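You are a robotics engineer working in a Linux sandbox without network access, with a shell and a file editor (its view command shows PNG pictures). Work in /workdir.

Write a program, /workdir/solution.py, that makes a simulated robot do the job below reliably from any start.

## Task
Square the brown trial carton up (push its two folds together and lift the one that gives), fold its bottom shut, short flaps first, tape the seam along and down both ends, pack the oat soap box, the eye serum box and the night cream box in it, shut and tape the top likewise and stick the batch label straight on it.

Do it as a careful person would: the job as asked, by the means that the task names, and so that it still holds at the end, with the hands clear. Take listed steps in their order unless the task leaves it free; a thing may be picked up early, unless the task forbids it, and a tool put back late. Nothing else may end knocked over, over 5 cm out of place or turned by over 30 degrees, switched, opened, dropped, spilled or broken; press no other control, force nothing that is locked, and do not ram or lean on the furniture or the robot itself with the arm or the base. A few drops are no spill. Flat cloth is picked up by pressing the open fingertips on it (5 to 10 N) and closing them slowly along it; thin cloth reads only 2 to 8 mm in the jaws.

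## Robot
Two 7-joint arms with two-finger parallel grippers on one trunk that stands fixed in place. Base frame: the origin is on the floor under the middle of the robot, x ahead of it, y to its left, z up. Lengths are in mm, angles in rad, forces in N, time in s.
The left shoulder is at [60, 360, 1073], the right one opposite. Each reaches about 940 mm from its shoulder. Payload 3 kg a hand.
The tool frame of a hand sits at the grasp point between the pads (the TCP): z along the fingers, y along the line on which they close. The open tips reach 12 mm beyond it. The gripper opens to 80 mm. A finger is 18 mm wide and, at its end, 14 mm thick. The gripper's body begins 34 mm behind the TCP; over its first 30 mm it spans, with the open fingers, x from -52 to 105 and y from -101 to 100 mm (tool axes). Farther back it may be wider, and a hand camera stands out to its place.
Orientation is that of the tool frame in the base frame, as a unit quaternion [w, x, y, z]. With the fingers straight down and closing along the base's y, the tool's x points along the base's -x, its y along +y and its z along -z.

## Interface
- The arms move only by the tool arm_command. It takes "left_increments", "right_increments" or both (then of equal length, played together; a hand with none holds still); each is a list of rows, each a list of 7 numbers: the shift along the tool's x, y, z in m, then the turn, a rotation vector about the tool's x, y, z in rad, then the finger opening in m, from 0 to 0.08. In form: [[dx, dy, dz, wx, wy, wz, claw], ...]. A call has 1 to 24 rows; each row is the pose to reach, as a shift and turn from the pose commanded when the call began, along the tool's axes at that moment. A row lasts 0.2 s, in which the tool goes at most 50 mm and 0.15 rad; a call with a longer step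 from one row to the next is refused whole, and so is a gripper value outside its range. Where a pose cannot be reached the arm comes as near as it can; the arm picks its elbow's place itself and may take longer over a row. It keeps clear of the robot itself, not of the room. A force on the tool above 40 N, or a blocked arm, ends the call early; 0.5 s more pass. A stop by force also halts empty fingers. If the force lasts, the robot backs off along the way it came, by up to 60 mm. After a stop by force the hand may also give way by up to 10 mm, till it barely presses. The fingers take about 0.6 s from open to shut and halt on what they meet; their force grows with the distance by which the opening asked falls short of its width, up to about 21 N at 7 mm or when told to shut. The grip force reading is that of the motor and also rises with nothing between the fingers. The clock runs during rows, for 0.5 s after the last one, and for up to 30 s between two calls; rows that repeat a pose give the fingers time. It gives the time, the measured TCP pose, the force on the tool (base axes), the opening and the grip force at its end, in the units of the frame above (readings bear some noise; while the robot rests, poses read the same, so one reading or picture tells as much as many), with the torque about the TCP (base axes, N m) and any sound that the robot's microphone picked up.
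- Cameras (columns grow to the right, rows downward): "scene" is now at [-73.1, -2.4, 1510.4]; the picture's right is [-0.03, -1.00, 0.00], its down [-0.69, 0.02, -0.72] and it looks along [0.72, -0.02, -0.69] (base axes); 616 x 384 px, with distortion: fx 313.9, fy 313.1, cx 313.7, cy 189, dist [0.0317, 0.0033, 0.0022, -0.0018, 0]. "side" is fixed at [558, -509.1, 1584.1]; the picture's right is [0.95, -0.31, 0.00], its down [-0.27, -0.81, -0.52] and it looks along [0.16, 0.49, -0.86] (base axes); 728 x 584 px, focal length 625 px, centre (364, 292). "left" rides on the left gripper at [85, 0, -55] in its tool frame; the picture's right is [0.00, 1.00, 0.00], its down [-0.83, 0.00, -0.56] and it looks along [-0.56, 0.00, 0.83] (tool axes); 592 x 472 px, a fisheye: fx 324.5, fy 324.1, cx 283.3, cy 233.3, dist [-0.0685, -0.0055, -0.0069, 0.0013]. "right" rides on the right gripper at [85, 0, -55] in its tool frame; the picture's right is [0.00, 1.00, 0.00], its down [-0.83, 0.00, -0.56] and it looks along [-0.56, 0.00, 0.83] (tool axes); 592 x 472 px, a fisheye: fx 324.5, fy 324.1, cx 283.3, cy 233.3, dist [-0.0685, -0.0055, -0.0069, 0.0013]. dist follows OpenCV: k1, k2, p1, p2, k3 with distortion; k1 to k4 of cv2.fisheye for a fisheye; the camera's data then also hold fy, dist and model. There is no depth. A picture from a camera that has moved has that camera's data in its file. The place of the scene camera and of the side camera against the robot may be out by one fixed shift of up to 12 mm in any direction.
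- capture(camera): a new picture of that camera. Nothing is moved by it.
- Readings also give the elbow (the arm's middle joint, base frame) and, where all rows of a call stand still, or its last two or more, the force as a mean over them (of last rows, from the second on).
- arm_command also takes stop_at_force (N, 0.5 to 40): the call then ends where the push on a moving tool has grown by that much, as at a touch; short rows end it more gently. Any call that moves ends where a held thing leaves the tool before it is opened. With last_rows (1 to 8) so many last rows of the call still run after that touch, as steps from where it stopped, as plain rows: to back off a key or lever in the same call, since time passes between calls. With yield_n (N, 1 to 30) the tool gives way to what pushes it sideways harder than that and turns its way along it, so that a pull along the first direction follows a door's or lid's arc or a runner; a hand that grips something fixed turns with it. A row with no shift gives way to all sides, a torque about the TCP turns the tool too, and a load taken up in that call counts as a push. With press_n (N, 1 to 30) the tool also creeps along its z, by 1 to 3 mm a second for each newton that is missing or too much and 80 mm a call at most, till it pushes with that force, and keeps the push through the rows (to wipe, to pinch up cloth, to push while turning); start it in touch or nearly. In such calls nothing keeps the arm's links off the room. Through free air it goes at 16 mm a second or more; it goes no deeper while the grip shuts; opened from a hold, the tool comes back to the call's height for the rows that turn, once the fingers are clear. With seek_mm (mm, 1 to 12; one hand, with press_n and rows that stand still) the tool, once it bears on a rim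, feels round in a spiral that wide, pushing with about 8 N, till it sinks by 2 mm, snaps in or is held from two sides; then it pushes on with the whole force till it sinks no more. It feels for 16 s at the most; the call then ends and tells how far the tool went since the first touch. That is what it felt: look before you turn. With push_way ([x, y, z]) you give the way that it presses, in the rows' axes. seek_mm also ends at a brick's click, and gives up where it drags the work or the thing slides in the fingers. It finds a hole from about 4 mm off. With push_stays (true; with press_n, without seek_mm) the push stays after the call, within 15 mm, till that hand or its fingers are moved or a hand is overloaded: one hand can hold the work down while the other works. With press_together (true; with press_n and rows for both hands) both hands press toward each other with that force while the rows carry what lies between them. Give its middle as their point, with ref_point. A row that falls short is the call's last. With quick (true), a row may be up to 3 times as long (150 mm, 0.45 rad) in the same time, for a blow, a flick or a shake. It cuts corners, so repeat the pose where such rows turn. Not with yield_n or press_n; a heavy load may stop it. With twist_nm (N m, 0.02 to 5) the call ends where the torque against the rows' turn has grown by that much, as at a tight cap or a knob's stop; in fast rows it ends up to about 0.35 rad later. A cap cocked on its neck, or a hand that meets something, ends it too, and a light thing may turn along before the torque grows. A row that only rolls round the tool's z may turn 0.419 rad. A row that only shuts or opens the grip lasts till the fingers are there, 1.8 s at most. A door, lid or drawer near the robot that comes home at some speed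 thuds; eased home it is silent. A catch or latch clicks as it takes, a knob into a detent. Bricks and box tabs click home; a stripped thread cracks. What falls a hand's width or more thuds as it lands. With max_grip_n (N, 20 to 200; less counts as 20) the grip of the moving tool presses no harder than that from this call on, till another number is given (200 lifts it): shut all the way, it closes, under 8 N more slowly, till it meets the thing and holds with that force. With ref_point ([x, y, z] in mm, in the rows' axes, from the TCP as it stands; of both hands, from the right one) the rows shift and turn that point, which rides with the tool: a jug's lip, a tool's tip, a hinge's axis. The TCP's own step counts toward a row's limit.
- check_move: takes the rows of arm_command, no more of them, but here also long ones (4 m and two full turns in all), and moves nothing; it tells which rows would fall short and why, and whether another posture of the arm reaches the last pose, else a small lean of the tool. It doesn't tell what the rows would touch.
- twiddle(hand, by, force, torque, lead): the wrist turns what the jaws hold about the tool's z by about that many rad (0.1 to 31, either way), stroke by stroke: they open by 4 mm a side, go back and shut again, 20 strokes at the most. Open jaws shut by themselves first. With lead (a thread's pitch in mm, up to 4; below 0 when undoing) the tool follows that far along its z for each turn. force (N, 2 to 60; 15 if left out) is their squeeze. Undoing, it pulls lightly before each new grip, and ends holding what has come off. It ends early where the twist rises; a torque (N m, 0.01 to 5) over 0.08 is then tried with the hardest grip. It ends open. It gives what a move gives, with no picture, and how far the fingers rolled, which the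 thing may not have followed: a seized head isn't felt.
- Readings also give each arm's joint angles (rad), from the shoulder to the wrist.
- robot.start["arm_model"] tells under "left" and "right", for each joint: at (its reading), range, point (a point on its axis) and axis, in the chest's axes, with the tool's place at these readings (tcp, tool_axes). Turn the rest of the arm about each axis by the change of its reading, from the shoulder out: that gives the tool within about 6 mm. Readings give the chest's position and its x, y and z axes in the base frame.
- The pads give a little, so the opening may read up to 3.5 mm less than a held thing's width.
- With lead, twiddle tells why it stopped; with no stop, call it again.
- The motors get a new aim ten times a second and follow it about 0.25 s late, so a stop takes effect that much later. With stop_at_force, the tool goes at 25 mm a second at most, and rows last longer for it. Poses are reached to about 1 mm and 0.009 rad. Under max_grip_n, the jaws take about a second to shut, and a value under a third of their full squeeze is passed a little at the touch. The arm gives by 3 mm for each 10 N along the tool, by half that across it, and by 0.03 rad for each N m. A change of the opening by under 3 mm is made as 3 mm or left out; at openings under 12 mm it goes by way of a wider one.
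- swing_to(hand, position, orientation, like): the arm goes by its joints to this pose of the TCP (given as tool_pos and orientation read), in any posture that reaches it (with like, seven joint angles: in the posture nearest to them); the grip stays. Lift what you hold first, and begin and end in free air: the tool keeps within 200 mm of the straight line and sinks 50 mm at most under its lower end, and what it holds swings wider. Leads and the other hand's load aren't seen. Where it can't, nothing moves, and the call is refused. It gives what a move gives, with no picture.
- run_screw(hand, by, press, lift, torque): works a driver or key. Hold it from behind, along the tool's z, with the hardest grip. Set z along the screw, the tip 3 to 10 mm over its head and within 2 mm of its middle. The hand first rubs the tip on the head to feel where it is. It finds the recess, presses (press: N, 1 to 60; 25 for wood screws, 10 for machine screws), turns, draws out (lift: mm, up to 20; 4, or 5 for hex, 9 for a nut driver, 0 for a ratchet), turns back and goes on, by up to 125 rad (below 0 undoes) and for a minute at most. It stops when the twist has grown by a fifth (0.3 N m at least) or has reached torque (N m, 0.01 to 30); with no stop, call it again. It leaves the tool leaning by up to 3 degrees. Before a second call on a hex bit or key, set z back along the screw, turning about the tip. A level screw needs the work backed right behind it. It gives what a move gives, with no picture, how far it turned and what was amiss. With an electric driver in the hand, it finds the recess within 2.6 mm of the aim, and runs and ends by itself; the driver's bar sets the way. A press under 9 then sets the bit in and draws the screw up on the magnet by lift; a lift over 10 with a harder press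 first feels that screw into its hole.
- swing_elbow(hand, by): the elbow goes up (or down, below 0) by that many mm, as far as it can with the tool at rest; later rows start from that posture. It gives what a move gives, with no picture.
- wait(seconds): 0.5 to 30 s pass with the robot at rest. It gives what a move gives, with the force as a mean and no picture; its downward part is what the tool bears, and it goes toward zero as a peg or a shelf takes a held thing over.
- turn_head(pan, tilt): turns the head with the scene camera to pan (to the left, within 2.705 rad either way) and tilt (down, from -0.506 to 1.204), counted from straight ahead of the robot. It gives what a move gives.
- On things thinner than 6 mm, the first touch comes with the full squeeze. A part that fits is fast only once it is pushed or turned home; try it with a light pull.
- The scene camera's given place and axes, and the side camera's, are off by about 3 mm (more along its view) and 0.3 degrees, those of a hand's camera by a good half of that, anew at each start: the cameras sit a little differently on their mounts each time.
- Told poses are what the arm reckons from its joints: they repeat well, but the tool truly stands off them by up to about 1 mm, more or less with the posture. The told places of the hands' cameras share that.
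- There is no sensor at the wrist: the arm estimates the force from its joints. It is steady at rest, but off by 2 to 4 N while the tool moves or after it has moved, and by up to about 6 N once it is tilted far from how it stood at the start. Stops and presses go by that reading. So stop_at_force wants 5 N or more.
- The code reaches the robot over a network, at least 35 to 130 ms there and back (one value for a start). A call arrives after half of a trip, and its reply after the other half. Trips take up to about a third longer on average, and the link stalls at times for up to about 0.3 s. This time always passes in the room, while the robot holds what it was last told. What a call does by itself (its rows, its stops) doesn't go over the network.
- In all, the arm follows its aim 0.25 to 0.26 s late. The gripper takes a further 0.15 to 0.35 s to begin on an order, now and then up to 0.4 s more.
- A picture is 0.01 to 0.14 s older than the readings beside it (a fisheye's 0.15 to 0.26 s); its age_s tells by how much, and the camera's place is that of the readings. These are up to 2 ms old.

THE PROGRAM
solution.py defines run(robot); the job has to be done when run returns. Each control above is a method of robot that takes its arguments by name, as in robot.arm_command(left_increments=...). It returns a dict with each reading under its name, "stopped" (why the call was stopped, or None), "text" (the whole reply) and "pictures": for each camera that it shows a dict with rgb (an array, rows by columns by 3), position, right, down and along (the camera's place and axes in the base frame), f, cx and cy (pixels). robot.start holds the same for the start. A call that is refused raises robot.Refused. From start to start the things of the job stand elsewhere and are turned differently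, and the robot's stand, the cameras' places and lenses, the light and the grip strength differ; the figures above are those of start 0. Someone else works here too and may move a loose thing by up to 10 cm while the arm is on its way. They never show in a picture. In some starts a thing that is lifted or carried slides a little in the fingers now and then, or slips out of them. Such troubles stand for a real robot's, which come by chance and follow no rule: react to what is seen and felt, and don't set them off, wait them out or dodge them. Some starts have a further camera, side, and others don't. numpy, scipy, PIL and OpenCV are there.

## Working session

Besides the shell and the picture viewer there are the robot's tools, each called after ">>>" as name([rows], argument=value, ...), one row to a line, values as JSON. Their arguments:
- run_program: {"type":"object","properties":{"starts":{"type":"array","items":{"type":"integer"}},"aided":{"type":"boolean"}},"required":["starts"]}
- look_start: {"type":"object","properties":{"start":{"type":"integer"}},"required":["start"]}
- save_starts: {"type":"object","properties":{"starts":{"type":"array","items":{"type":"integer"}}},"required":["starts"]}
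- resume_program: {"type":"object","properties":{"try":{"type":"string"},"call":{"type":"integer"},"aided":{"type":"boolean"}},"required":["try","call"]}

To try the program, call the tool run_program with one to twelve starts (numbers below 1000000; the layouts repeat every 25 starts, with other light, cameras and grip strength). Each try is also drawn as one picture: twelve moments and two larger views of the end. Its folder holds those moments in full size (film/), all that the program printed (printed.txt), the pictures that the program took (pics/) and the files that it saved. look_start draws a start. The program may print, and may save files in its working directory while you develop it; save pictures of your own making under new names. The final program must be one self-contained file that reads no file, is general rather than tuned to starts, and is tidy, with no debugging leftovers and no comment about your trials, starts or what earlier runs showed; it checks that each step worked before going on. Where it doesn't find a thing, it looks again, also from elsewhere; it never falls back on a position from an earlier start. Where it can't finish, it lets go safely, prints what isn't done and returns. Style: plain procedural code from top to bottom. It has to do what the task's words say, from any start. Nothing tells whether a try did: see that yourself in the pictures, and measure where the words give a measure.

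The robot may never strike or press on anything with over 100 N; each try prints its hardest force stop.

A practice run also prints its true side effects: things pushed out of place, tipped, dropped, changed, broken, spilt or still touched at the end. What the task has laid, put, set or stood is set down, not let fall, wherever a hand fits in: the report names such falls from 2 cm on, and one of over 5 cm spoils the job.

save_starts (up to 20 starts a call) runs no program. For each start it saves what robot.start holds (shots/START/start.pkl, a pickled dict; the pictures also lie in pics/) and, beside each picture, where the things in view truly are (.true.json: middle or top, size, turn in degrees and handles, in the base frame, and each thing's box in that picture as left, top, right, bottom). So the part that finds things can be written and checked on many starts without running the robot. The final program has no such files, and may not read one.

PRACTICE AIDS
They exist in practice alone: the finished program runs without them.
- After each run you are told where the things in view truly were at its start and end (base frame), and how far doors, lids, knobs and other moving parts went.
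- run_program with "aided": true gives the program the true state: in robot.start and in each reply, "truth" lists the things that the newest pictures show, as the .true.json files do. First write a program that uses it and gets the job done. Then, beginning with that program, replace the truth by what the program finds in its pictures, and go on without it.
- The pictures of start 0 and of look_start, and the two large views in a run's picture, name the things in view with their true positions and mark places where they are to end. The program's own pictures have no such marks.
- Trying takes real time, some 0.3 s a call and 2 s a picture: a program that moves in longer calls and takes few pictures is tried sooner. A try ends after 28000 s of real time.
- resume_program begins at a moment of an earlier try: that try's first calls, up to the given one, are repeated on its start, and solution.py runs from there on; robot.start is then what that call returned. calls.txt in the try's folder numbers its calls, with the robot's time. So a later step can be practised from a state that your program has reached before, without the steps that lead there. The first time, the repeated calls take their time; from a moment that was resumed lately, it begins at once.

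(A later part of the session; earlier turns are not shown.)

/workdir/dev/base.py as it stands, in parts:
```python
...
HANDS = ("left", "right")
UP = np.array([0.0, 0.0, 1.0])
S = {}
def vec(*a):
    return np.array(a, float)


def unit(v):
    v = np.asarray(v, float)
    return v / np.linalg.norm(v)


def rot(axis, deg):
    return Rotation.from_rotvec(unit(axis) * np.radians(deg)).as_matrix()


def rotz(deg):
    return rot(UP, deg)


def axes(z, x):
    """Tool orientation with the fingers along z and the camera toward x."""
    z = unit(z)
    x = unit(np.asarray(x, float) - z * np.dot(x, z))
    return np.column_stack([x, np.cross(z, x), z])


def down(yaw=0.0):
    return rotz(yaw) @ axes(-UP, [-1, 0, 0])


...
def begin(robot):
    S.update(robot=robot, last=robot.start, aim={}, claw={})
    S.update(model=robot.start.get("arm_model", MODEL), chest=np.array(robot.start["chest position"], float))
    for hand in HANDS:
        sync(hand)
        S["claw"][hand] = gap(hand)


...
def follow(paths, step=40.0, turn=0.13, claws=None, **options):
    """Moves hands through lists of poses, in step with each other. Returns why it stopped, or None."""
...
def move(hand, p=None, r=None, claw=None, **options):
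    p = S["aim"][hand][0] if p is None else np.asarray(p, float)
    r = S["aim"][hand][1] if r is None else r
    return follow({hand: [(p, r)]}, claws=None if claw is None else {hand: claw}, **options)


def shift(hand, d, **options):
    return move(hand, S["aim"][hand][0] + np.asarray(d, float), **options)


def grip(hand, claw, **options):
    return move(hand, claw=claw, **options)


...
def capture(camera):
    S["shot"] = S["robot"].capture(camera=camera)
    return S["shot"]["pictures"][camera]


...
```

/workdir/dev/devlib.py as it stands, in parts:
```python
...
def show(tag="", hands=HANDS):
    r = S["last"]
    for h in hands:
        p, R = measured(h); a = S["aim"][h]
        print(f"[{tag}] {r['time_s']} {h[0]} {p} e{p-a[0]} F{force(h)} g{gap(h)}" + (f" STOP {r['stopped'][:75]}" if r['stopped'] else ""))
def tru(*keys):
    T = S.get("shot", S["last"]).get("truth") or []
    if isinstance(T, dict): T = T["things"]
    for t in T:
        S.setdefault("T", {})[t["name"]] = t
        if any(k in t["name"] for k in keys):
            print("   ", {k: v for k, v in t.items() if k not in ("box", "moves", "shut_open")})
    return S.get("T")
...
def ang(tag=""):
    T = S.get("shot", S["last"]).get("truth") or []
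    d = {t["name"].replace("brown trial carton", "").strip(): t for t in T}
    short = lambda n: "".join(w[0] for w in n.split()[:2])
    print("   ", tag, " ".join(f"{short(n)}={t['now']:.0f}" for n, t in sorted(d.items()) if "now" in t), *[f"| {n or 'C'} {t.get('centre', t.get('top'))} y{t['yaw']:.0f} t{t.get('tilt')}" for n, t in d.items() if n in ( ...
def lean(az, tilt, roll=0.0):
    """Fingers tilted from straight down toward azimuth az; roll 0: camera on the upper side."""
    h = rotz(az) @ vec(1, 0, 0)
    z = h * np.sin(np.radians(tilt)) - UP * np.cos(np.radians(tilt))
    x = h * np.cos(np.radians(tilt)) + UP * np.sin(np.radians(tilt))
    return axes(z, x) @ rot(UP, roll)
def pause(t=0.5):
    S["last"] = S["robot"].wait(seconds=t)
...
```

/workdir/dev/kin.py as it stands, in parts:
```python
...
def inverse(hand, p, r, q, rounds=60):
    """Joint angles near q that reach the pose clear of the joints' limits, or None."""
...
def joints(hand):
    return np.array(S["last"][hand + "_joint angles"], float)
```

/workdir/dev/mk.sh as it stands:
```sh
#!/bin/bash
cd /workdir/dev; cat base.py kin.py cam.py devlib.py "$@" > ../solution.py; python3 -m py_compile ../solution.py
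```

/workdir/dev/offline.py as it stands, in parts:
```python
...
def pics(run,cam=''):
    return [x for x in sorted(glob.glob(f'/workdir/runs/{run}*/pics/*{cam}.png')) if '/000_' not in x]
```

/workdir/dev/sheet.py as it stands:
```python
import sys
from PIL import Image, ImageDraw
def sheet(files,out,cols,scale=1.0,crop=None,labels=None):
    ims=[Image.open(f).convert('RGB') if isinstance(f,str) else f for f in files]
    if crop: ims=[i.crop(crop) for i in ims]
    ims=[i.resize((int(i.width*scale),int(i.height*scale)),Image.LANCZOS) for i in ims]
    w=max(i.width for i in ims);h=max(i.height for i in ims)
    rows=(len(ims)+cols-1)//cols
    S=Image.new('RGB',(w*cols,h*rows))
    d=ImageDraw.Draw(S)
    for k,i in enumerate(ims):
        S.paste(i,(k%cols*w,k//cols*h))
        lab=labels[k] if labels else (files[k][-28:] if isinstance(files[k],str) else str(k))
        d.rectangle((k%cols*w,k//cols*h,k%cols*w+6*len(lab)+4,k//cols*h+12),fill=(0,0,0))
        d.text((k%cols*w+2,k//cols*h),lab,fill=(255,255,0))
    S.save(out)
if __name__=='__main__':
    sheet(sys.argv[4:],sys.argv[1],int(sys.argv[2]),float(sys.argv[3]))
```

```bash
cd /workdir/dev
tail -2 ../runs/022_start2/calls.txt; cat >> devlib.py <<'EOF'
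def parts():
    for cam in ("side", "scene"):
        capture(cam); T = tru()
    return {n.replace("brown trial carton", "").strip(): t for n, t in T.items()}
def tube():
    P = parts(); a, b = np.array(P["left wall"]["centre"]), np.array(P["right wall"]["centre"])
    return (a + b) / 2, unit((a - b) * [1, 1, 0])
def clasp(middle, axis, roll, half):
    """Poses of both hands with their open fingertips on the two end walls."""
    e = rot(axis, roll) @ np.cross(axis, UP)
    d = np.cross(axis, e)
    a = np.radians(35) * np.clip(1.42 * np.cos(np.radians(roll)), -1, 1)
    out = {}
    for hand, side in (("left", 1), ("right", -1)):
        z = -side * axis * np.cos(a) + d * np.sin(a)
        r = axes(z, -d)
        out[hand] = (middle + side * axis * (half + 9 * abs(np.sin(a))) - 12.6 * z - d * 9 * np.sin(a) * 0, r)
    return out
def both(poses, **o):
    return follow({h: [p[h] for p in poses] for h in HANDS}, **o)
EOF
cat > e4.py <<'EOF'
def run(robot):
    begin(robot)
    S["claw"].update(left=0, right=0)
    shift("left", [0, 0, 8]); shift("left", [-70, 0, 20]); shift("left", [0, 0, 100])
    follow({"left": [(vec(560, 260, 930), lean(-45, 45, 90))], "right": [(vec(640, -300, 930), lean(90, 30, 0))]}, claws=dict(left=50, right=50))
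    c, u = tube(); print(c, u)
    m = c + [0, 0, 10]
    both([clasp(m + [0, 0, 100], u, -45, 150)]); show("above"); print(joints("left"), joints("right"))
    both([clasp(m, u, -45, 135)], step=20); show("by")
    both([clasp(m, u, -45, 107)], step=5); show("squeeze"); capture("side"); ang()
    goal = vec(700, 0, 730 + 125 + 1)
    path = [clasp(m + [0, 0, 30], u, -45, 107)]
    for t in np.linspace(0, 1, 10):
        p = m + (goal - m) * t; p[2] = 730 + 115 + 55 * np.sin(np.pi * min(t * 0.9, 0.6))
        path.append(clasp(p, unit(u + (vec(0, 1, 0) - u) * t), -45 + 90 * t, 107))
    both(path, step=12, turn=0.08); show("turned"); capture("side"); ang(); print(joints("left"), joints("right"))
    both([clasp(goal, vec(0, 1, 0), 45, 107)], step=6); show("down"); capture("side"); ang()
    both([clasp(goal, vec(0, 1, 0), 45, 140)], step=8); both([clasp(goal + [0, 0, 100], vec(0, 1, 0), 0, 200)]); print(tube()); ang()
EOF
./mk.sh e4.py; python - <<'EOF'
exec(open('offline.py').read()); exec(open('devlib.py').read())
u=vec(0,1,0)
for roll in (-45,0,45):
    P=clasp(vec(700,0,820),u,roll,107)
    for h in HANDS:
        print(roll,h,P[h][0],P[h][1][:,2].round(2),P[h][1][:,0].round(2), inverse(h,*P[h],S['model'][h]['at'],200))
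EOF
```

```text
119 254.9 s arm_command
120 255.0 s capture
-45 left [694.9 122.5 825.1] [ 0.4 -0.8 -0.4] [-0.6 -0.6  0.6] [-0.2  0.8  0.5  1.9  1.8  0.6 -0.4]
-45 right [ 694.9 -122.5  825.1] [ 0.4  0.8 -0.4] [-0.6  0.6  0.6] [-0.   0.7  0.3  1.9  1.9  0.7 -0.4]
0 left [700.  122.5 827.2] [ 0.  -0.8 -0.6] [ 0.  -0.6  0.8] [-0.   0.8  0.2  1.7  1.1  0.9  0.9]
0 right [ 700.  -122.5  827.2] [ 0.   0.8 -0.6] [0.  0.6 0.8] [0.  0.8 0.2 1.7 1.2 0.9 0.9]
45 left [705.1 122.5 825.1] [-0.4 -0.8 -0.4] [ 0.6 -0.6  0.6] [0.  1.1 0.1 1.2 0.9 1.5 1.7]
45 right [ 705.1 -122.5  825.1] [-0.4  0.8 -0.4] [0.6 0.6 0.6] [0.  1.1 0.1 1.2 0.9 1.5 1.7]
```

>>> resume_program(try="022_start2", call=120, aided=true)

```text
start 2: the program ran to its end; ended at 284 s after 19 calls; force stops 1, the hardest at 45 N; side effects: none; picture: runs/023_start2/film.png
truly, at the start (base frame, mm): brown trial carton middle [735.0, 105.0, 732.0], turned -90.0 degrees; oat soap box middle [617.0, -418.0, 745.0], turned -3.0 degrees; brown trial carton inside top [690.0, 105.0, 808.0], turned -90.0 degrees; eye serum box middle [833.0, -316.0, 747.0], turned 118.0 degrees; night cream box middle [730.0, -294.0, 750.0], turned 59.0 degrees; batch label middle [675.0, 315.0, 805.0], turned -90.0 degrees; brown trial carton left bottom flap middle [650.0, 140.0, 738.0], turned to 0.0 degrees (shut 90.0, open 0.0); brown trial carton front bottom flap middle [646.0, 105.0, 732.0], turned to 0.0 degrees (shut 90.0, open 0.0); label feeder middle [701.0, 315.0, 767.0], turned -90.0 degrees; brown trial carton left wall middle [735.0, 140.0, 738.0], turned to 2.0 degrees (shut 90.0, open 0.0); brown trial carton back bottom flap middle [646.0, -45.0, 741.0], turned to 0.0 degrees (shut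 90.0, open 0.0); brown trial carton right bottom flap middle [650.0, -80.0, 734.0], turned to -0.0 degrees (shut 90.0, open 0.0); brown trial carton back wall middle [735.0, -45.0, 741.0], turned to 178.0 degrees (shut 90.0, open 0.0); brown trial carton left top flap middle [820.0, 140.0, 738.0], turned to 0.0 degrees (shut 90.0, open 0.0); brown trial carton front top flap middle [824.0, 105.0, 732.0], turned to 0.0 degrees (shut 90.0, open 0.0)
truly, at the end (base frame, mm): brown trial carton middle [685.0, 32.0, 732.0], turned -90.0 degrees; oat soap box middle [617.0, -418.0, 745.0], turned -3.0 degrees; brown trial carton inside top [640.0, 32.0, 808.0], turned -90.0 degrees; eye serum box middle [790.0, -450.0, 747.0], turned -90.0 degrees; night cream box middle [700.0, -500.0, 750.0], turned 90.0 degrees; batch label middle [667.0, 340.0, 805.0], turned -102.0 degrees; brown trial carton left wall middle [685.0, 131.0, 808.0], turned to 79.4 degrees (shut 90.0, open 0.0); brown trial carton left top flap middle [769.0, 130.0, 808.0], turned to 1.4 degrees (shut 90.0, open 0.0); brown trial carton right wall middle [685.0, -93.0, 807.0], turned to 79.4 degrees (shut 90.0, open 0.0); brown trial carton left bottom flap middle [600.0, 131.0, 808.0], turned to 0.0 degrees (shut 90.0, open 0.0); brown trial carton right top flap middle [770.0, -93.0, 807.0], turned to 0.4 degrees (shut 90.0, open 0.0); brown trial carton right bottom flap middle [600.0, -93.0, 807.0], turned to -0.0 degrees (shut 90.0, open 0.0); brown trial carton back wall middle [685.0, 5.0, 883.0], turned to 100.6 degrees (shut 90.0, open 0.0); label feeder middle [693.0, 335.0, 767.0], turned -102.0 degrees; brown trial carton back top flap middle [773.0, 5.0, 883.0], turned to 0.1 degrees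 (shut 90.0, open 0.0); brown trial carton back bottom flap middle [596.0, 5.0, 883.0], turned to 0.2 degrees (shut 90.0, open 0.0)
truly, parts that move: brown trial carton left bottom flap turns from 90 (shut) to 0 (open) degrees: 0 at the start, 0 to 0 on the way, 0 at the end; brown trial carton front bottom flap turns from 90 (shut) to 0 (open) degrees: 0 at the start, 0 to 0 on the way, 0 at the end; brown trial carton left wall turns from 90 (shut) to 0 (open) degrees: 2 at the start, 2 to 135 on the way, 79.4 at the end; brown trial carton back bottom flap turns from 90 (shut) to 0 (open) degrees: 0 at the start, 0 to 0.2 on the way, 0.2 at the end; brown trial carton right bottom flap turns from 90 (shut) to 0 (open) degrees: -0 at the start, -0 to -0 on the way, -0 at the end; brown trial carton back wall turns from 90 (shut) to 0 (open) degrees: 178 at the start, 45 to 178 on the way, 100.6 at the end; brown trial carton left top flap turns from 90 (shut) to 0 (open) degrees: 0 at the start, 0 to 1.5 on the way, 1.4 at the end; brown trial carton front top flap turns from 90 (shut) to 0 (open) degrees: 0 at the start, 0 to 1.2 on the way, 1.1 at the end
[709.    8.5 809. ] [-0.1  1.   0. ]
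[above] 264.7 l [686.5 171.9 921.5] e[-1.2 -0.8 -2.6] F[-1.4 -2.6 -1.6] g49.8
[above] 264.7 r [ 720.  -157.1  923.9] e[-0.2 -0.4 -0.2] F[-3.3 -3.9  1.4] g50.1
[-1.   1.3  1.2  2.1 -1.  -0.1  1.7] [-0.2  0.6  0.3  1.9  1.5  0.8 -0.1]
[by] 267.2 l [688.3 157.8 821.2] e[-0.8  0.  -2.9] F[-1.4 -2.9 -1. ] g49.8
[by] 267.2 r [ 718.4 -142.   823.6] e[-0.3 -0.2 -0.5] F[-4.1 -0.6  1.7] g50.1
[squeeze] 269.0 l [692.4 135.  821.9] e[ 0.5  5.1 -2.2] F[-2.6  6.6 -1.8] g49.8
[squeeze] 269.0 r [ 716.7 -120.4  823.7] e[ 0.8 -6.5 -0.4] F[ -2.3 -11.2  -0.9] g50.1
     bb=0 bt=0 bw=90 fb=0 lb=0 lt=0 lw=90 rb=-0 rt=-0 rw=90 | C [710.0, 7.0, 732.0] y-85 t0 | inside [665.0, 3.0, 808.0] y-85 tNone
[turned] 277.2 l [705.4 124.9 900.6] e[ 0.3  2.4 -1.8] F[1.2 0.8 3.6] g49.6
[turned] 277.2 r [ 709.2 -127.3  911.6] e[ 4.1 -4.8  9.2] F[ 4.5 -7.5 21.4] g48.2
     bb=0 bt=0 bw=97 ft=1 lb=0 lt=0 lw=83 rb=-0 rt=-0 rw=83 | C [689.0, 11.0, 732.0] y-88 t0 | inside [644.0, 9.0, 808.0] y-88 tNone
[-0.5  1.1  0.9  1.3  0.3  1.3  2. ] [-0.   0.9  0.1  1.3  0.9  1.5  1.8]
[down] 278.7 l [707.8 126.6 887.6] e[0. 0. 0.] F[ 1.3 -2.6 -1.7] g49.8 STOP stopped in row 5 (right hand): the force on the tool passed its limit at 45
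[down] 278.7 r [ 712.1 -129.6  904.2] e[0. 0. 0.] F[-1.3  0.2  9.1] g44.8 STOP stopped in row 5 (right hand): the force on the tool passed its limit at 45
     bb=0 bt=0 bw=99 ft=1 lb=0 lt=2 lw=81 rb=-0 rt=0 rw=81 | C [685.0, 19.0, 732.0] y-92 t0 | inside [641.0, 20.0, 809.0] y-92 tNone
(array([685. ,  19. , 807.5]), array([0., 1., 0.]))
     bb=0 bt=0 bw=101 lb=0 lt=1 lw=79 rb=-0 rt=0 rw=79 | C [685.0, 32.0, 732.0] y-90 t0 | inside [640.0, 32.0, 808.0] y-90 tNone
```

```bash
cd /workdir/dev; python -c "
exec(open('offline.py').read())
f=pics('023','side')
print(f)
g=sorted(glob.glob('/workdir/runs/023*/film/*.png'))
print(g, Image.open(g[0]).size)
sheet(f[-4:],'/workdir/pics/a.png',2,1.4,crop=(130,100,630,470))
"; tail -22 ../runs/023_start2/calls.txt | tr '\n' ';'
```

```text
['/workdir/runs/023_start2/pics/157_side.png', '/workdir/runs/023_start2/pics/162_side.png', '/workdir/runs/023_start2/pics/167_side.png', '/workdir/runs/023_start2/pics/171_side.png', '/workdir/runs/023_start2/pics/173_side.png', '/workdir/runs/023_start2/pics/176_side.png']
['/workdir/runs/023_start2/film/00_117s.png', '/workdir/runs/023_start2/film/01_123s.png', '/workdir/runs/023_start2/film/02_139s.png', '/workdir/runs/023_start2/film/03_164s.png', '/workdir/runs/023_start2/film/04_173s.png', '/workdir/runs/023_start2/film/05_184s.png', '/workdir/runs/023_start2/film/06_217s.png', '/workdir/runs/023_start2/film/07_229s.png', '/workdir/runs/023_start2/film/08_250s.png', '/workdir/runs/023_start2/film/09_262s.png', '/workdir/runs/023_start2/film/10_284s.png', '/workdir/runs/023_start2/film/11_284s.png'] (640, 400)
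118 249.7 s wait;119 254.9 s arm_command;120 255.0 s capture;121 255.8 s arm_command;122 256.8 s arm_command;123 258.1 s arm_command;124 261.5 s arm_command;125 261.6 s capture;126 261.7 s capture;127 264.7 s arm_command;128 267.2 s arm_command;129 269.0 s arm_command;130 269.1 s capture;131 275.2 s arm_command;132 277.2 s arm_command;133 277.3 s capture;134 278.7 s arm_command;135 278.8 s capture;136 280.8 s arm_command;137 283.5 s arm_command;138 283.6 s capture;139 283.7 s capture;
```

View /workdir/pics/a.png

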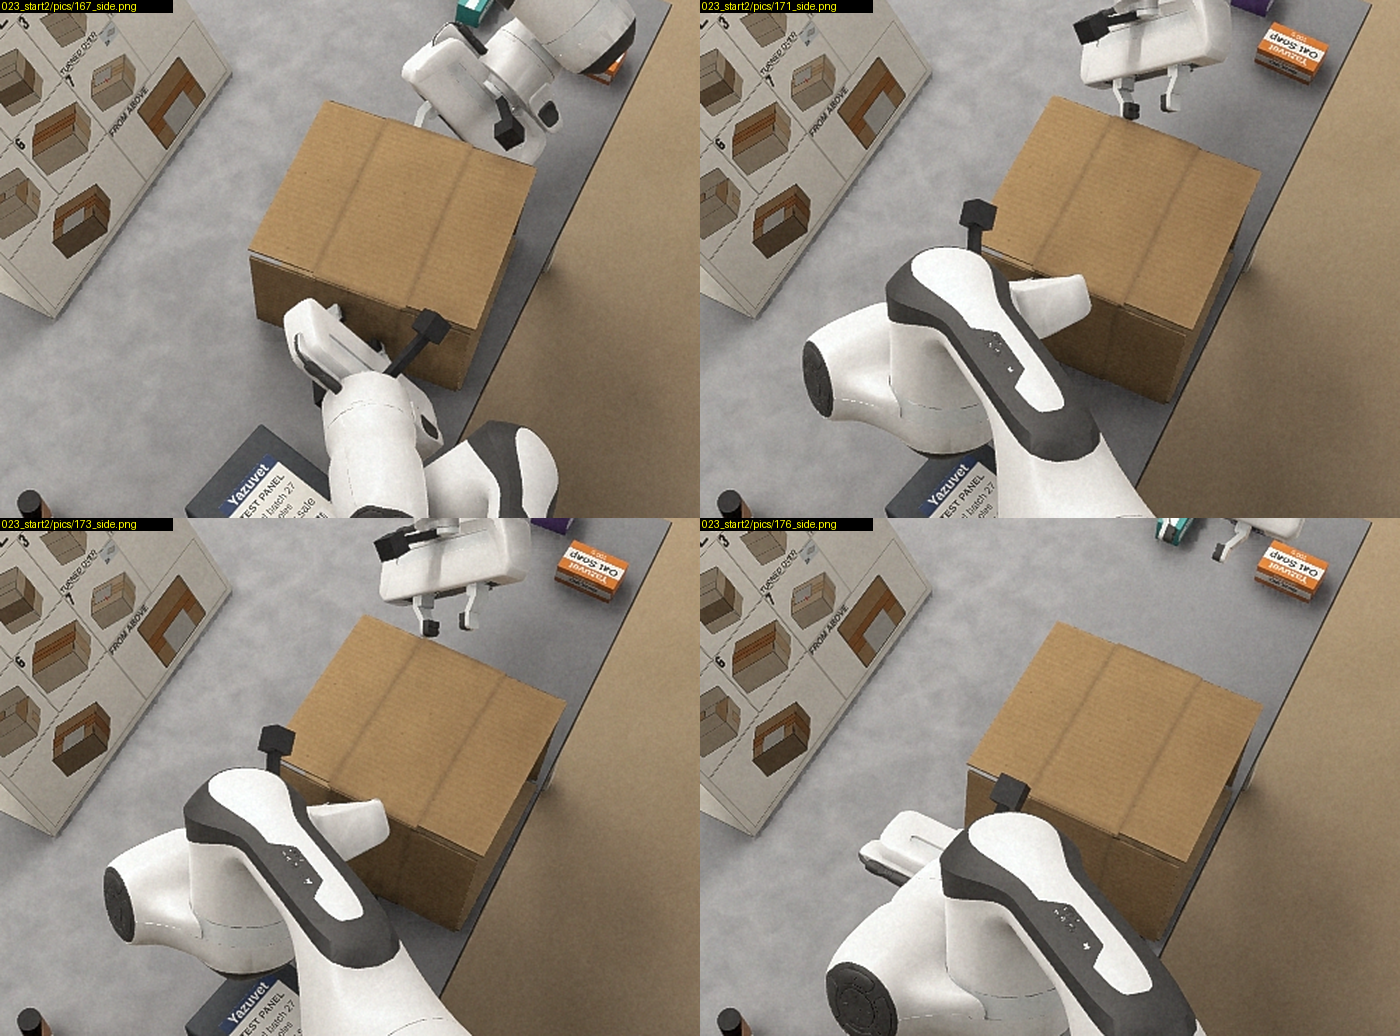

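```bash
cd /workdir/dev; cat > e4.py <<'EOF'
def run(robot):
    begin(robot)
    S["claw"].update(left=50, right=50)
    c, u = vec(709, 8.5, 809), unit([-22, 222, 0])
    m = c + [0, 0, 10]
    for z, roll in ((10, -45), (30, -45), (45, -35), (55, -20), (65, 0)):
        both([clasp(m + [0, 0, z], u, roll, 107)], step=8, turn=0.06); show(z); capture("side"); ang()
        print(joints("left"), joints("right"))
EOF
./mk.sh e4.py
```

```text
(no output)
```

>>> resume_program(try="023_start2", call=129, aided=true)

```text
start 2: the program ran to its end; ended at 277 s after 10 calls; force stops 0; side effects: tc carton back is still touched; tc carton left is still touched; tc carton right bottom is still touched; picture: runs/024_start2/film.png
truly, at the start (base frame, mm): brown trial carton middle [735.0, 105.0, 732.0], turned -90.0 degrees; oat soap box middle [617.0, -418.0, 745.0], turned -3.0 degrees; brown trial carton inside top [690.0, 105.0, 808.0], turned -90.0 degrees; eye serum box middle [833.0, -316.0, 747.0], turned 118.0 degrees; night cream box middle [730.0, -294.0, 750.0], turned 59.0 degrees; batch label middle [675.0, 315.0, 805.0], turned -90.0 degrees; brown trial carton left bottom flap middle [650.0, 140.0, 738.0], turned to 0.0 degrees (shut 90.0, open 0.0); brown trial carton front bottom flap middle [646.0, 105.0, 732.0], turned to 0.0 degrees (shut 90.0, open 0.0); label feeder middle [701.0, 315.0, 767.0], turned -90.0 degrees; brown trial carton left wall middle [735.0, 140.0, 738.0], turned to 2.0 degrees (shut 90.0, open 0.0); brown trial carton back bottom flap middle [646.0, -45.0, 741.0], turned to 0.0 degrees (shut 90.0, open 0.0); brown trial carton right bottom flap middle [650.0, -80.0, 734.0], turned to -0.0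 degrees (shut 90.0, open 0.0); brown trial carton back wall middle [735.0, -45.0, 741.0], turned to 178.0 degrees (shut 90.0, open 0.0); brown trial carton left top flap middle [820.0, 140.0, 738.0], turned to 0.0 degrees (shut 90.0, open 0.0); brown trial carton front top flap middle [824.0, 105.0, 732.0], turned to 0.0 degrees (shut 90.0, open 0.0)
truly, at the end (base frame, mm): brown trial carton middle [708.0, 44.0, 761.0], turned -81.0 degrees; oat soap box middle [617.0, -418.0, 745.0], turned -3.0 degrees; brown trial carton inside top [661.0, 56.0, 835.0], turned -81.0 degrees; eye serum box middle [790.0, -450.0, 747.0], turned -90.0 degrees; night cream box middle [700.0, -500.0, 750.0], turned 90.0 degrees; batch label middle [667.0, 340.0, 805.0], turned -102.0 degrees; brown trial carton right wall middle [728.0, -80.0, 863.0], turned to 61.1 degrees (shut 90.0, open 0.0); brown trial carton right bottom flap middle [645.0, -94.0, 864.0], turned to 0.0 degrees (shut 90.0, open 0.0); brown trial carton left wall middle [693.0, 133.0, 807.0], turned to 61.1 degrees (shut 90.0, open 0.0); brown trial carton right top flap middle [812.0, -66.0, 863.0], turned to -0.0 degrees (shut 90.0, open 0.0); brown trial carton back wall middle [714.0, 10.0, 910.0], turned to 118.9 degrees (shut 90.0, open 0.0); brown trial carton left top flap middle [777.0, 147.0, 807.0], turned to 0.0 degrees (shut 90.0, open 0.0); brown trial carton left bottom flap middle [609.0, 120.0, 808.0], turned to 0.0 degrees (shut 90.0, open 0.0); brown trial carton back bottom flap middle [626.0, -5.0, 910.0], turned to 0.0 degrees (shut 90.0, open 0.0); brown trial carton back top flap middle [802.0, 24.0, 909.0], turned to 0.0 degrees (shut 90.0, open 0.0); brown trial carton front top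 flap middle [795.0, 58.0, 761.0], turned to 0.8 degrees (shut 90.0, open 0.0)
truly, parts that move: brown trial carton left bottom flap turns from 90 (shut) to 0 (open) degrees: 0 at the start, 0 to 0 on the way, 0 at the end; brown trial carton front bottom flap turns from 90 (shut) to 0 (open) degrees: 0 at the start, 0 to 0 on the way, 0 at the end; brown trial carton left wall turns from 90 (shut) to 0 (open) degrees: 2 at the start, 2 to 92.7 on the way, 61.1 at the end; brown trial carton back bottom flap turns from 90 (shut) to 0 (open) degrees: 0 at the start, 0 to 0 on the way, 0 at the end; brown trial carton right bottom flap turns from 90 (shut) to 0 (open) degrees: -0 at the start, -0 to -0 on the way, 0 at the end; brown trial carton back wall turns from 90 (shut) to 0 (open) degrees: 178 at the start, 87.3 to 178 on the way, 118.9 at the end; brown trial carton left top flap turns from 90 (shut) to 0 (open) degrees: 0 at the start, 0 to 0 on the way, 0 at the end; brown trial carton front top flap turns from 90 (shut) to 0 (open) degrees: 0 at the start, 0 to 0.8 on the way, 0.8 at the end
[10] 270.0 l [692.4 135.1 833.9] e[ 0.6  5.2 -0.2] F[-2.4 15.3 -1.8] g49.8
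[10] 270.0 r [ 717.7 -120.1  833.6] e[ 1.7 -6.2 -0.5] F[ -0.3 -19.1  -1.1] g50.1
     bb=0 bt=0 bw=90 fb=0 ft=0 lb=0 lt=0 lw=90 rb=-0 rt=-0 rw=90 | C [710.0, 7.0, 732.0] y-85 t0
[-0.8  1.4  1.   2.  -0.9 -0.2  1.6] [-0.1  0.8  0.4  1.8  1.6  0.7 -0.3]
[30] 271.3 l [692.3 134.8 854. ] e[ 0.5  4.9 -0.1] F[-2.9 15.7 -1.7] g49.8
[30] 271.3 r [ 717.3 -120.5  853.6] e[ 1.3 -6.6 -0.5] F[ -0.9 -21.    1.2] g50.1
     bb=0 bt=0 bw=90 fb=0 ft=0 lb=0 lt=0 lw=90 rb=-0 rt=-0 rw=90 | C [709.0, 7.0, 732.0] y-85 t0
[-0.8  1.4  1.   2.  -0.9 -0.2  1.6] [-0.1  0.7  0.4  1.8  1.6  0.7 -0.2]
[45] 272.5 l [693.2 133.6 870. ] e[0.4 3.6 0.1] F[-2.5 15.1 -1.8] g50.1
[45] 272.5 r [ 717.9 -120.5  870. ] e[ 0.9 -6.7  0.1] F[  0.9 -19.1   0.5] g50.1
     bb=0 bt=0 bw=90 fb=0 ft=0 lb=0 lt=0 lw=90 rb=-0 rt=-0 rw=90 | C [710.0, 8.0, 732.0] y-84 t0
[-0.9  1.4  1.1  2.  -0.8 -0.   1.7] [-0.1  0.7  0.3  1.8  1.4  0.7  0.1]
[55] 274.2 l [695.6 134.5 881.2] e[1.1 4.4 0.4] F[-2.5 15.8 -1.1] g50.1
[55] 274.2 r [ 720.3 -119.7  880.5] e[ 1.7 -6.1 -0.3] F[ -1.2 -18.3  -0.8] g50.1
     bb=0 bt=0 bw=91 fb=0 ft=0 lb=0 lt=0 lw=89 rb=-0 rt=-0 rw=89 | C [709.0, 10.0, 732.0] y-84 t0
[-0.9  1.3  1.2  2.  -0.6  0.2  1.7] [-0.   0.7  0.3  1.7  1.2  0.8  0.5]
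[65] 276.9 l [696.5 125.6 891.3] e[-0.4 -4.8  0.1] F[ 0.5 -1.3 -0.8] g50.1
[65] 276.9 r [ 720.1 -107.7  891.7] e[-1.   5.7  0.5] F[-1.8 -3.  -0.5] g50.1
     bb=0 bt=0 bw=119 ft=1 lb=0 lt=0 lw=61 rb=0 rt=-0 rw=61 | C [708.0, 44.0, 761.0] y-81 t15 | inside [661.0, 56.0, 835.0] y-81 tNone
[-0.8  1.2  1.2  1.9 -0.2  0.5  1.8] [0.  0.7 0.2 1.6 1.  1.1 1. ]
```

```bash
cd /workdir/dev; cat > e4.py <<'EOF'
def cl(middle, axis, a, half, spin=0):
    out = {}
    a = np.radians(a)
    for hand, side in (("left", 1), ("right", -1)):
        z = -side * axis * np.cos(a) - UP * np.sin(a)
        r = axes(z, UP)
        out[hand] = (middle + side * axis * (half + 9 * abs(np.sin(a))) - 12.6 * z, r)
    return out
def run(robot):
    begin(robot)
    S["claw"].update(left=50, right=50)
    c, u = vec(709, 8.5, 809), unit([-22, 222, 0])
    m = c + [0, 0, 55]
    for a in (35, 15, 5):
        both([cl(m + [0, 0, 10], u, a, 135)], step=15)
        both([cl(m + [0, 0, 10], u, a, 110)], step=8); show(a)
        both([cl(m + [0, 0, 35], u, a, 110)], step=8); show(a); capture("side"); ang(); print(S["last"]["left_moment"], S["last"]["right_moment"])
        if a == 35: capture("right")
        pause(3); capture("side"); ang()
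        both([cl(m + [0, 0, 10], u, a, 110)], step=8); both([cl(m + [0, 0, 10], u, a, 135)], step=15)
EOF
./mk.sh e4.py
```

```text
(no output)
```

>>> resume_program(try="023_start2", call=128, aided=true)

```text
start 2: the program ran to its end; ended at 299 s after 25 calls; force stops 0; side effects: none; picture: runs/025_start2/film.png
truly, at the start (base frame, mm): brown trial carton middle [735.0, 105.0, 732.0], turned -90.0 degrees; oat soap box middle [617.0, -418.0, 745.0], turned -3.0 degrees; brown trial carton inside top [690.0, 105.0, 808.0], turned -90.0 degrees; eye serum box middle [833.0, -316.0, 747.0], turned 118.0 degrees; night cream box middle [730.0, -294.0, 750.0], turned 59.0 degrees; batch label middle [675.0, 315.0, 805.0], turned -90.0 degrees; brown trial carton left bottom flap middle [650.0, 140.0, 738.0], turned to 0.0 degrees (shut 90.0, open 0.0); brown trial carton front bottom flap middle [646.0, 105.0, 732.0], turned to 0.0 degrees (shut 90.0, open 0.0); label feeder middle [701.0, 315.0, 767.0], turned -90.0 degrees; brown trial carton left wall middle [735.0, 140.0, 738.0], turned to 2.0 degrees (shut 90.0, open 0.0); brown trial carton back bottom flap middle [646.0, -45.0, 741.0], turned to 0.0 degrees (shut 90.0, open 0.0); brown trial carton right bottom flap middle [650.0, -80.0, 734.0], turned to -0.0 degrees (shut 90.0, open 0.0); brown trial carton back wall middle [735.0, -45.0, 741.0], turned to 178.0 degrees (shut 90.0, open 0.0); brown trial carton left top flap middle [820.0, 140.0, 738.0], turned to 0.0 degrees (shut 90.0, open 0.0); brown trial carton front top flap middle [824.0, 105.0, 732.0], turned to 0.0 degrees (shut 90.0, open 0.0)
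truly, at the end (base frame, mm): brown trial carton middle [707.0, 5.0, 732.0], turned -84.0 degrees; oat soap box middle [617.0, -418.0, 745.0], turned -3.0 degrees; eye serum box middle [790.0, -450.0, 747.0], turned -90.0 degrees; night cream box middle [700.0, -500.0, 750.0], turned 90.0 degrees; batch label middle [667.0, 340.0, 805.0], turned -102.0 degrees; brown trial carton right wall middle [718.0, -105.0, 809.0], turned to 91.1 degrees (shut 90.0, open 0.0); brown trial carton left wall middle [695.0, 118.0, 809.0], turned to 91.1 degrees (shut 90.0, open 0.0); brown trial carton left top flap middle [779.0, 127.0, 809.0], turned to 0.0 degrees (shut 90.0, open 0.0); brown trial carton right top flap middle [803.0, -96.0, 809.0], turned to -0.0 degrees (shut 90.0, open 0.0); brown trial carton right bottom flap middle [634.0, -114.0, 809.0], turned to -0.0 degrees (shut 90.0, open 0.0); brown trial carton left bottom flap middle [610.0, 109.0, 809.0], turned to 0.0 degrees (shut 90.0, open 0.0); brown trial carton back wall middle [706.0, 8.0, 885.0], turned to 88.9 degrees (shut 90.0, open 0.0); brown trial carton back top flap middle [795.0, 17.0, 885.0], turned to 0.0 degrees (shut 90.0, open 0.0); brown trial carton back bottom flap middle [618.0, -1.0, 885.0], turned to 0.0 degrees (shut 90.0, open 0.0); label feeder middle [693.0, 335.0, 767.0], turned -102.0 degrees; brown trial carton front top flap middle [795.0, 14.0, 732.0], turned to 0.5 degrees (shut 90.0, open 0.0)
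truly, parts that move: brown trial carton left bottom flap turns from 90 (shut) to 0 (open) degrees: 0 at the start, 0 to 0 on the way, 0 at the end; brown trial carton front bottom flap turns from 90 (shut) to 0 (open) degrees: 0 at the start, 0 to 0.3 on the way, 0.3 at the end; brown trial carton left wall turns from 90 (shut) to 0 (open) degrees: 2 at the start, 2 to 92.7 on the way, 91.1 at the end; brown trial carton back bottom flap turns from 90 (shut) to 0 (open) degrees: 0 at the start, 0 to 0 on the way, 0 at the end; brown trial carton right bottom flap turns from 90 (shut) to 0 (open) degrees: -0 at the start, -0 to -0 on the way, -0 at the end; brown trial carton back wall turns from 90 (shut) to 0 (open) degrees: 178 at the start, 87.3 to 178 on the way, 88.9 at the end; brown trial carton left top flap turns from 90 (shut) to 0 (open) degrees: 0 at the start, 0 to 0 on the way, 0 at the end; brown trial carton front top flap turns from 90 (shut) to 0 (open) degrees: 0 at the start, 0 to 0.5 on the way, 0.5 at the end
[35] 271.4 l [697.4 135.9 882.1] e[0.8 2.5 0.9] F[-1.1  3.3  1.2] g49.8
[35] 271.4 r [ 721.1 -119.4  881.3] e[-0.3 -3.   0.1] F[-1.4 -7.6  1.2] g50.1
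[35] 272.7 l [697.  132.8 905.8] e[ 0.4 -0.6 -0.4] F[ 0.1 -1.8 -1.3] g49.8
[35] 272.7 r [ 720.9 -116.7  906.9] e[-0.5 -0.3  0.7] F[ 0.2 -0.7 -0.1] g50.1
     bb=0 bt=0 bw=89 fb=0 ft=0 lb=0 lt=0 lw=91 rb=-0 rt=-0 rw=91 | C [706.0, 6.0, 732.0] y-84 t0
[-0.09, -0.05, -0.23] [0.05, -0.13, 0.09]
     bb=0 bt=0 bw=89 fb=0 ft=0 lb=0 lt=0 lw=91 rb=-0 rt=-0 rw=91 | C [706.0, 6.0, 732.0] y-84 t0
[15] 281.4 l [697.4 134.5 876.9] e[ 0.7  2.1 -0.4] F[-1.7  4.4 -0.4] g50.1
[15] 281.4 r [ 722.  -118.5  877.4] e[ 0.7 -3.1  0.1] F[-3.  -6.7  1.8] g50.1
[15] 282.8 l [697.3 134.7 901.2] e[ 0.6  2.3 -1.1] F[-1.9  3.6 -2.5] g50.1
[15] 282.8 r [ 721.5 -118.4  901.6] e[ 0.2 -3.  -0.7] F[ 0.3 -8.1 -0.4] g50.1
     bb=0 bt=0 bw=89 fb=0 ft=0 lb=0 lt=0 lw=91 rb=-0 rt=-0 rw=91 | C [706.0, 5.0, 756.0] y-84 t0
[-0.1, -0.15, -0.25] [0.13, -0.12, -0.11]
     bb=0 bt=0 bw=89 fb=0 ft=0 lb=0 lt=0 lw=91 rb=-0 rt=-0 rw=91 | C [706.0, 6.0, 756.0] y-84 t0
[5] 291.2 l [697.7 133.9 874.7] e[ 0.9  2.7 -0.4] F[-1.   2.7 -1.3] g50.1
[5] 291.2 r [ 721.2 -117.1  875. ] e[ 0.  -2.9 -0.1] F[-2.6 -5.9  2.4] g50.1
[5] 292.6 l [698.2 134.2 899. ] e[ 1.4  3.  -1.1] F[-1.6  3.7 -3.7] g50.1
[5] 292.6 r [ 721.3 -116.9  899.5] e[ 0.1 -2.7 -0.6] F[-0.7 -6.6  0.6] g50.1
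     bb=0 bt=0 bw=89 fb=0 ft=0 lb=0 lt=0 lw=91 rb=-0 rt=-0 rw=91 | C [707.0, 5.0, 756.0] y-84 t0
[-0.29, -0.13, -0.1] [-0.15, -0.11, -0.01]
     bb=0 bt=0 bw=89 fb=0 ft=0 lb=0 lt=0 lw=91 rb=-0 rt=-0 rw=91 | C [707.0, 5.0, 757.0] y-84 t0
```

```bash
cd /workdir/dev
python - <<'EOF'
import re
s=open('devlib.py').read()
s=s.replace("a = np.radians(35) * np.clip","a = np.radians(14) * np.clip").replace(" - d * 9 * np.sin(a) * 0","")
open('devlib.py','w').write(s)
EOF
cat > e4.py <<'EOF'
def run(robot):
    begin(robot)
    S["claw"].update(left=50, right=50)
    c, u = vec(709, 8.5, 809), unit([-22, 222, 0])
    off = np.cross(u, UP) * -20 + [0, 0, 40]
    m = c + off
    both([clasp(m + [0, 0, 10], u, -35, 135), clasp(m, u, -35, 135)], step=20); show("by")
    both([clasp(m, u, -35, 109.5)], step=5); show("squeeze")
    goal = vec(700 + 40, 0, 730 + 125.5 + 20)
    path = [clasp(m + [0, 0, 20], u, -35, 109.5)]
    for t in np.linspace(0, 1, 10)[1:]:
        p = m + (goal - m) * t; p[2] += 20 + 55 * np.sin(np.pi * t)
        path.append(clasp(p, unit(u + (vec(0, 1, 0) - u) * t), -35 + 90 * t, 109.5))
    both(path, step=12, turn=0.08); show("turned"); capture("side"); ang(); print(joints("left"), joints("right"))
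    both([clasp(goal, vec(0, 1, 0), 55, 109.5)], step=6); show("down"); capture("side"); ang()
    both([clasp(goal, vec(0, 1, 0), 55, 140)], step=8); both([clasp(goal + [0, 0, 100], vec(0, 1, 0), 0, 200)]); print(tube()); ang()
EOF
./mk.sh e4.py
```

```text
(no output)
```

>>> resume_program(try="023_start2", call=128, aided=true)

```text
start 2: the program ran to its end; ended at 283 s after 11 calls; force stops 0; side effects: none; picture: runs/026_start2/film.png
truly, at the start (base frame, mm): brown trial carton middle [735.0, 105.0, 732.0], turned -90.0 degrees; oat soap box middle [617.0, -418.0, 745.0], turned -3.0 degrees; brown trial carton inside top [690.0, 105.0, 808.0], turned -90.0 degrees; eye serum box middle [833.0, -316.0, 747.0], turned 118.0 degrees; night cream box middle [730.0, -294.0, 750.0], turned 59.0 degrees; batch label middle [675.0, 315.0, 805.0], turned -90.0 degrees; brown trial carton left bottom flap middle [650.0, 140.0, 738.0], turned to 0.0 degrees (shut 90.0, open 0.0); brown trial carton front bottom flap middle [646.0, 105.0, 732.0], turned to 0.0 degrees (shut 90.0, open 0.0); label feeder middle [701.0, 315.0, 767.0], turned -90.0 degrees; brown trial carton left wall middle [735.0, 140.0, 738.0], turned to 2.0 degrees (shut 90.0, open 0.0); brown trial carton back bottom flap middle [646.0, -45.0, 741.0], turned to 0.0 degrees (shut 90.0, open 0.0); brown trial carton right bottom flap middle [650.0, -80.0, 734.0], turned to -0.0 degrees (shut 90.0, open 0.0); brown trial carton back wall middle [735.0, -45.0, 741.0], turned to 178.0 degrees (shut 90.0, open 0.0); brown trial carton left top flap middle [820.0, 140.0, 738.0], turned to 0.0 degrees (shut 90.0, open 0.0); brown trial carton front top flap middle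 [824.0, 105.0, 732.0], turned to 0.0 degrees (shut 90.0, open 0.0)
truly, at the end (base frame, mm): brown trial carton middle [623.0, 1.0, 856.0], turned -90.0 degrees; oat soap box middle [617.0, -418.0, 745.0], turned -3.0 degrees; brown trial carton inside top [700.0, 1.0, 901.0], turned -90.0 degrees; eye serum box middle [790.0, -450.0, 747.0], turned -90.0 degrees; night cream box middle [700.0, -500.0, 750.0], turned 90.0 degrees; batch label middle [667.0, 340.0, 805.0], turned -102.0 degrees; brown trial carton left bottom flap middle [700.0, 113.0, 941.0], turned to 0.0 degrees (shut 90.0, open 0.0); brown trial carton right bottom flap middle [700.0, -111.0, 941.0], turned to 0.0 degrees (shut 90.0, open 0.0); brown trial carton right wall middle [700.0, -111.0, 856.0], turned to 89.5 degrees (shut 90.0, open 0.0); brown trial carton left wall middle [700.0, 113.0, 856.0], turned to 89.5 degrees (shut 90.0, open 0.0); brown trial carton back bottom flap middle [777.0, 0.0, 945.0], turned to 0.0 degrees (shut 90.0, open 0.0); brown trial carton right top flap middle [700.0, -111.0, 772.0], turned to -0.0 degrees (shut 90.0, open 0.0); brown trial carton left top flap middle [700.0, 113.0, 772.0], turned to 0.0 degrees (shut 90.0, open 0.0); brown trial carton front bottom flap middle [623.0, 1.0, 945.0], turned to 0.0 degrees (shut 90.0, open 0.0); label feeder middle [693.0, 335.0, 767.0], turned -102.0 degrees; brown trial carton back wall middle [777.0, 0.0, 856.0], turned to 90.5 degrees (shut 90.0, open 0.0)
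truly, parts that move: brown trial carton left bottom flap turns from 90 (shut) to 0 (open) degrees: 0 at the start, 0 to 0 on the way, 0 at the end; brown trial carton front bottom flap turns from 90 (shut) to 0 (open) degrees: 0 at the start, 0 to 0 on the way, 0 at the end; brown trial carton left wall turns from 90 (shut) to 0 (open) degrees: 2 at the start, 2 to 92.6 on the way, 89.5 at the end; brown trial carton back bottom flap turns from 90 (shut) to 0 (open) degrees: 0 at the start, 0 to 0 on the way, 0 at the end; brown trial carton right bottom flap turns from 90 (shut) to 0 (open) degrees: -0 at the start, -0 to -0 on the way, 0 at the end; brown trial carton back wall turns from 90 (shut) to 0 (open) degrees: 178 at the start, 87.4 to 178 on the way, 90.5 at the end; brown trial carton left top flap turns from 90 (shut) to 0 (open) degrees: 0 at the start, 0 to 0 on the way, 0 at the end; brown trial carton front top flap turns from 90 (shut) to 0 (open) degrees: 0 at the start, 0 to 0.3 on the way, 0.3 at the end
[by] 269.0 l [673.1 155.1 852.1] e[0.5 0.1 0.6] F[-1.2 -2.8 -2.1] g49.8
[by] 269.0 r [ 701.7 -142.   851.7] e[-0.4  0.3  0.2] F[-1.9 -1.4 -0.8] g50.1
[squeeze] 270.7 l [676.3 133.  852. ] e[1.2 3.3 0.5] F[-0.4  2.2 -2. ] g49.8
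[squeeze] 270.7 r [ 700.2 -120.3  851.3] e[ 0.6 -3.4 -0.2] F[-0.7 -7.6  0.8] g50.1
[turned] 277.7 l [743.3 127.2 897.7] e[1.3 3.6 0.8] F[ 0.3  2.4 -1.7] g49.8
[turned] 277.7 r [ 742.3 -126.6  896.7] e[ 0.3 -3.  -0.2] F[-2.  -8.7 -0.1] g50.1
     bb=0 bt=0 bw=91 fb=0 lb=0 lt=0 lw=89 rb=-0 rt=-0 rw=89 | C [623.0, 3.0, 875.0] y-90 t90 | inside [699.0, 3.0, 920.0] y-90 tNone
[-0.6  1.3  1.   1.4  0.6  1.1  2. ] [-0.1  1.   0.3  1.3  1.2  1.5  1.8]
[down] 279.2 l [744.  127.7 878.6] e[2.  4.1 1.7] F[ 0.5  4.1 -0.9] g50.1
[down] 279.2 r [ 742.8 -126.4  878.7] e[ 0.8 -2.8  1.8] F[-2.3 -5.7  3.4] g49.8
     bb=0 bt=0 bw=90 fb=0 lb=0 lt=0 lw=90 rb=0 rt=-0 rw=90 | C [623.0, 2.0, 857.0] y-90 t90 | inside [700.0, 1.0, 902.0] y-90 tNone
(array([700.,   1., 856.]), array([0., 1., 0.]))
     bb=0 bw=90 fb=0 lb=0 lt=0 lw=90 rb=0 rt=-0 rw=90 | C [623.0, 1.0, 856.0] y-90 t90 | inside [700.0, 1.0, 901.0] y-90 tNone
```

```bash
cd /workdir/dev
tail -1 ../runs/026_start2/calls.txt; cat >> devlib.py <<'EOF'
def tip(p, r):
    return np.asarray(p, float) - 12.6 * r[:, 2], r
def facing(out, tilt):
    """Fingers down, camera toward out, the wrist leaning toward out by tilt."""
    out = unit(out); t = np.radians(tilt)
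    return axes(-UP * np.cos(t) - out * np.sin(t), out)
def pair(c, way, radial, z, tl, tr):
    return {"left": tip(vec(*c[:2], z) + way * radial, facing(way, tl)), "right": tip(vec(*c[:2], z) - way * radial, facing(-way, tr))}
EOF
cat > e5.py <<'EOF'
def run(robot):
    begin(robot)
    S["claw"].update(left=40, right=0)
    follow({"left": [(vec(620, 200, 1050), down(-60))], "right": [(vec(680, -250, 1050), down(90))]})
    move("left", [623, 1, 1030], down(-90)); move("left", [623, 1, 975], step=15); grip("left", 0); show("grip", ["left"])
    C = vec(710, 0, 0); s = rotz(45) @ vec(1, 0, 0); m = np.cross(UP, s); H = 907.5
    move("left", C + m * 77 + [0, 0, 975.5], down(-135), step=10, turn=0.08); grip("left", 40); shift("left", [0, 0, 60]); print(tube()); ang()
    S["claw"].update(left=0, right=0)
    both([pair(C, m, 100, H + 110, 25, -8)]); both([pair(C, m, 60, H + 100, 25, -8)]); show("in"); print(joints("left"), joints("right"))
    both([pair(C, m, 60, H + 55, 25, -8)], step=15)
    both([pair(C, m, 66 + 55 * np.sin(b), H + 2 + 55 * np.cos(b), 25, -8) for b in np.radians(np.linspace(0, 80, 9))], step=10); show("spread"); capture("side"); ang(); pause(2)
    both([pair(C, m, 110, H + 110, 25, -8)]); capture("side"); ang("rel"); capture("scene")
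EOF
./mk.sh e5.py
```

```text
139 283.1 s capture
```

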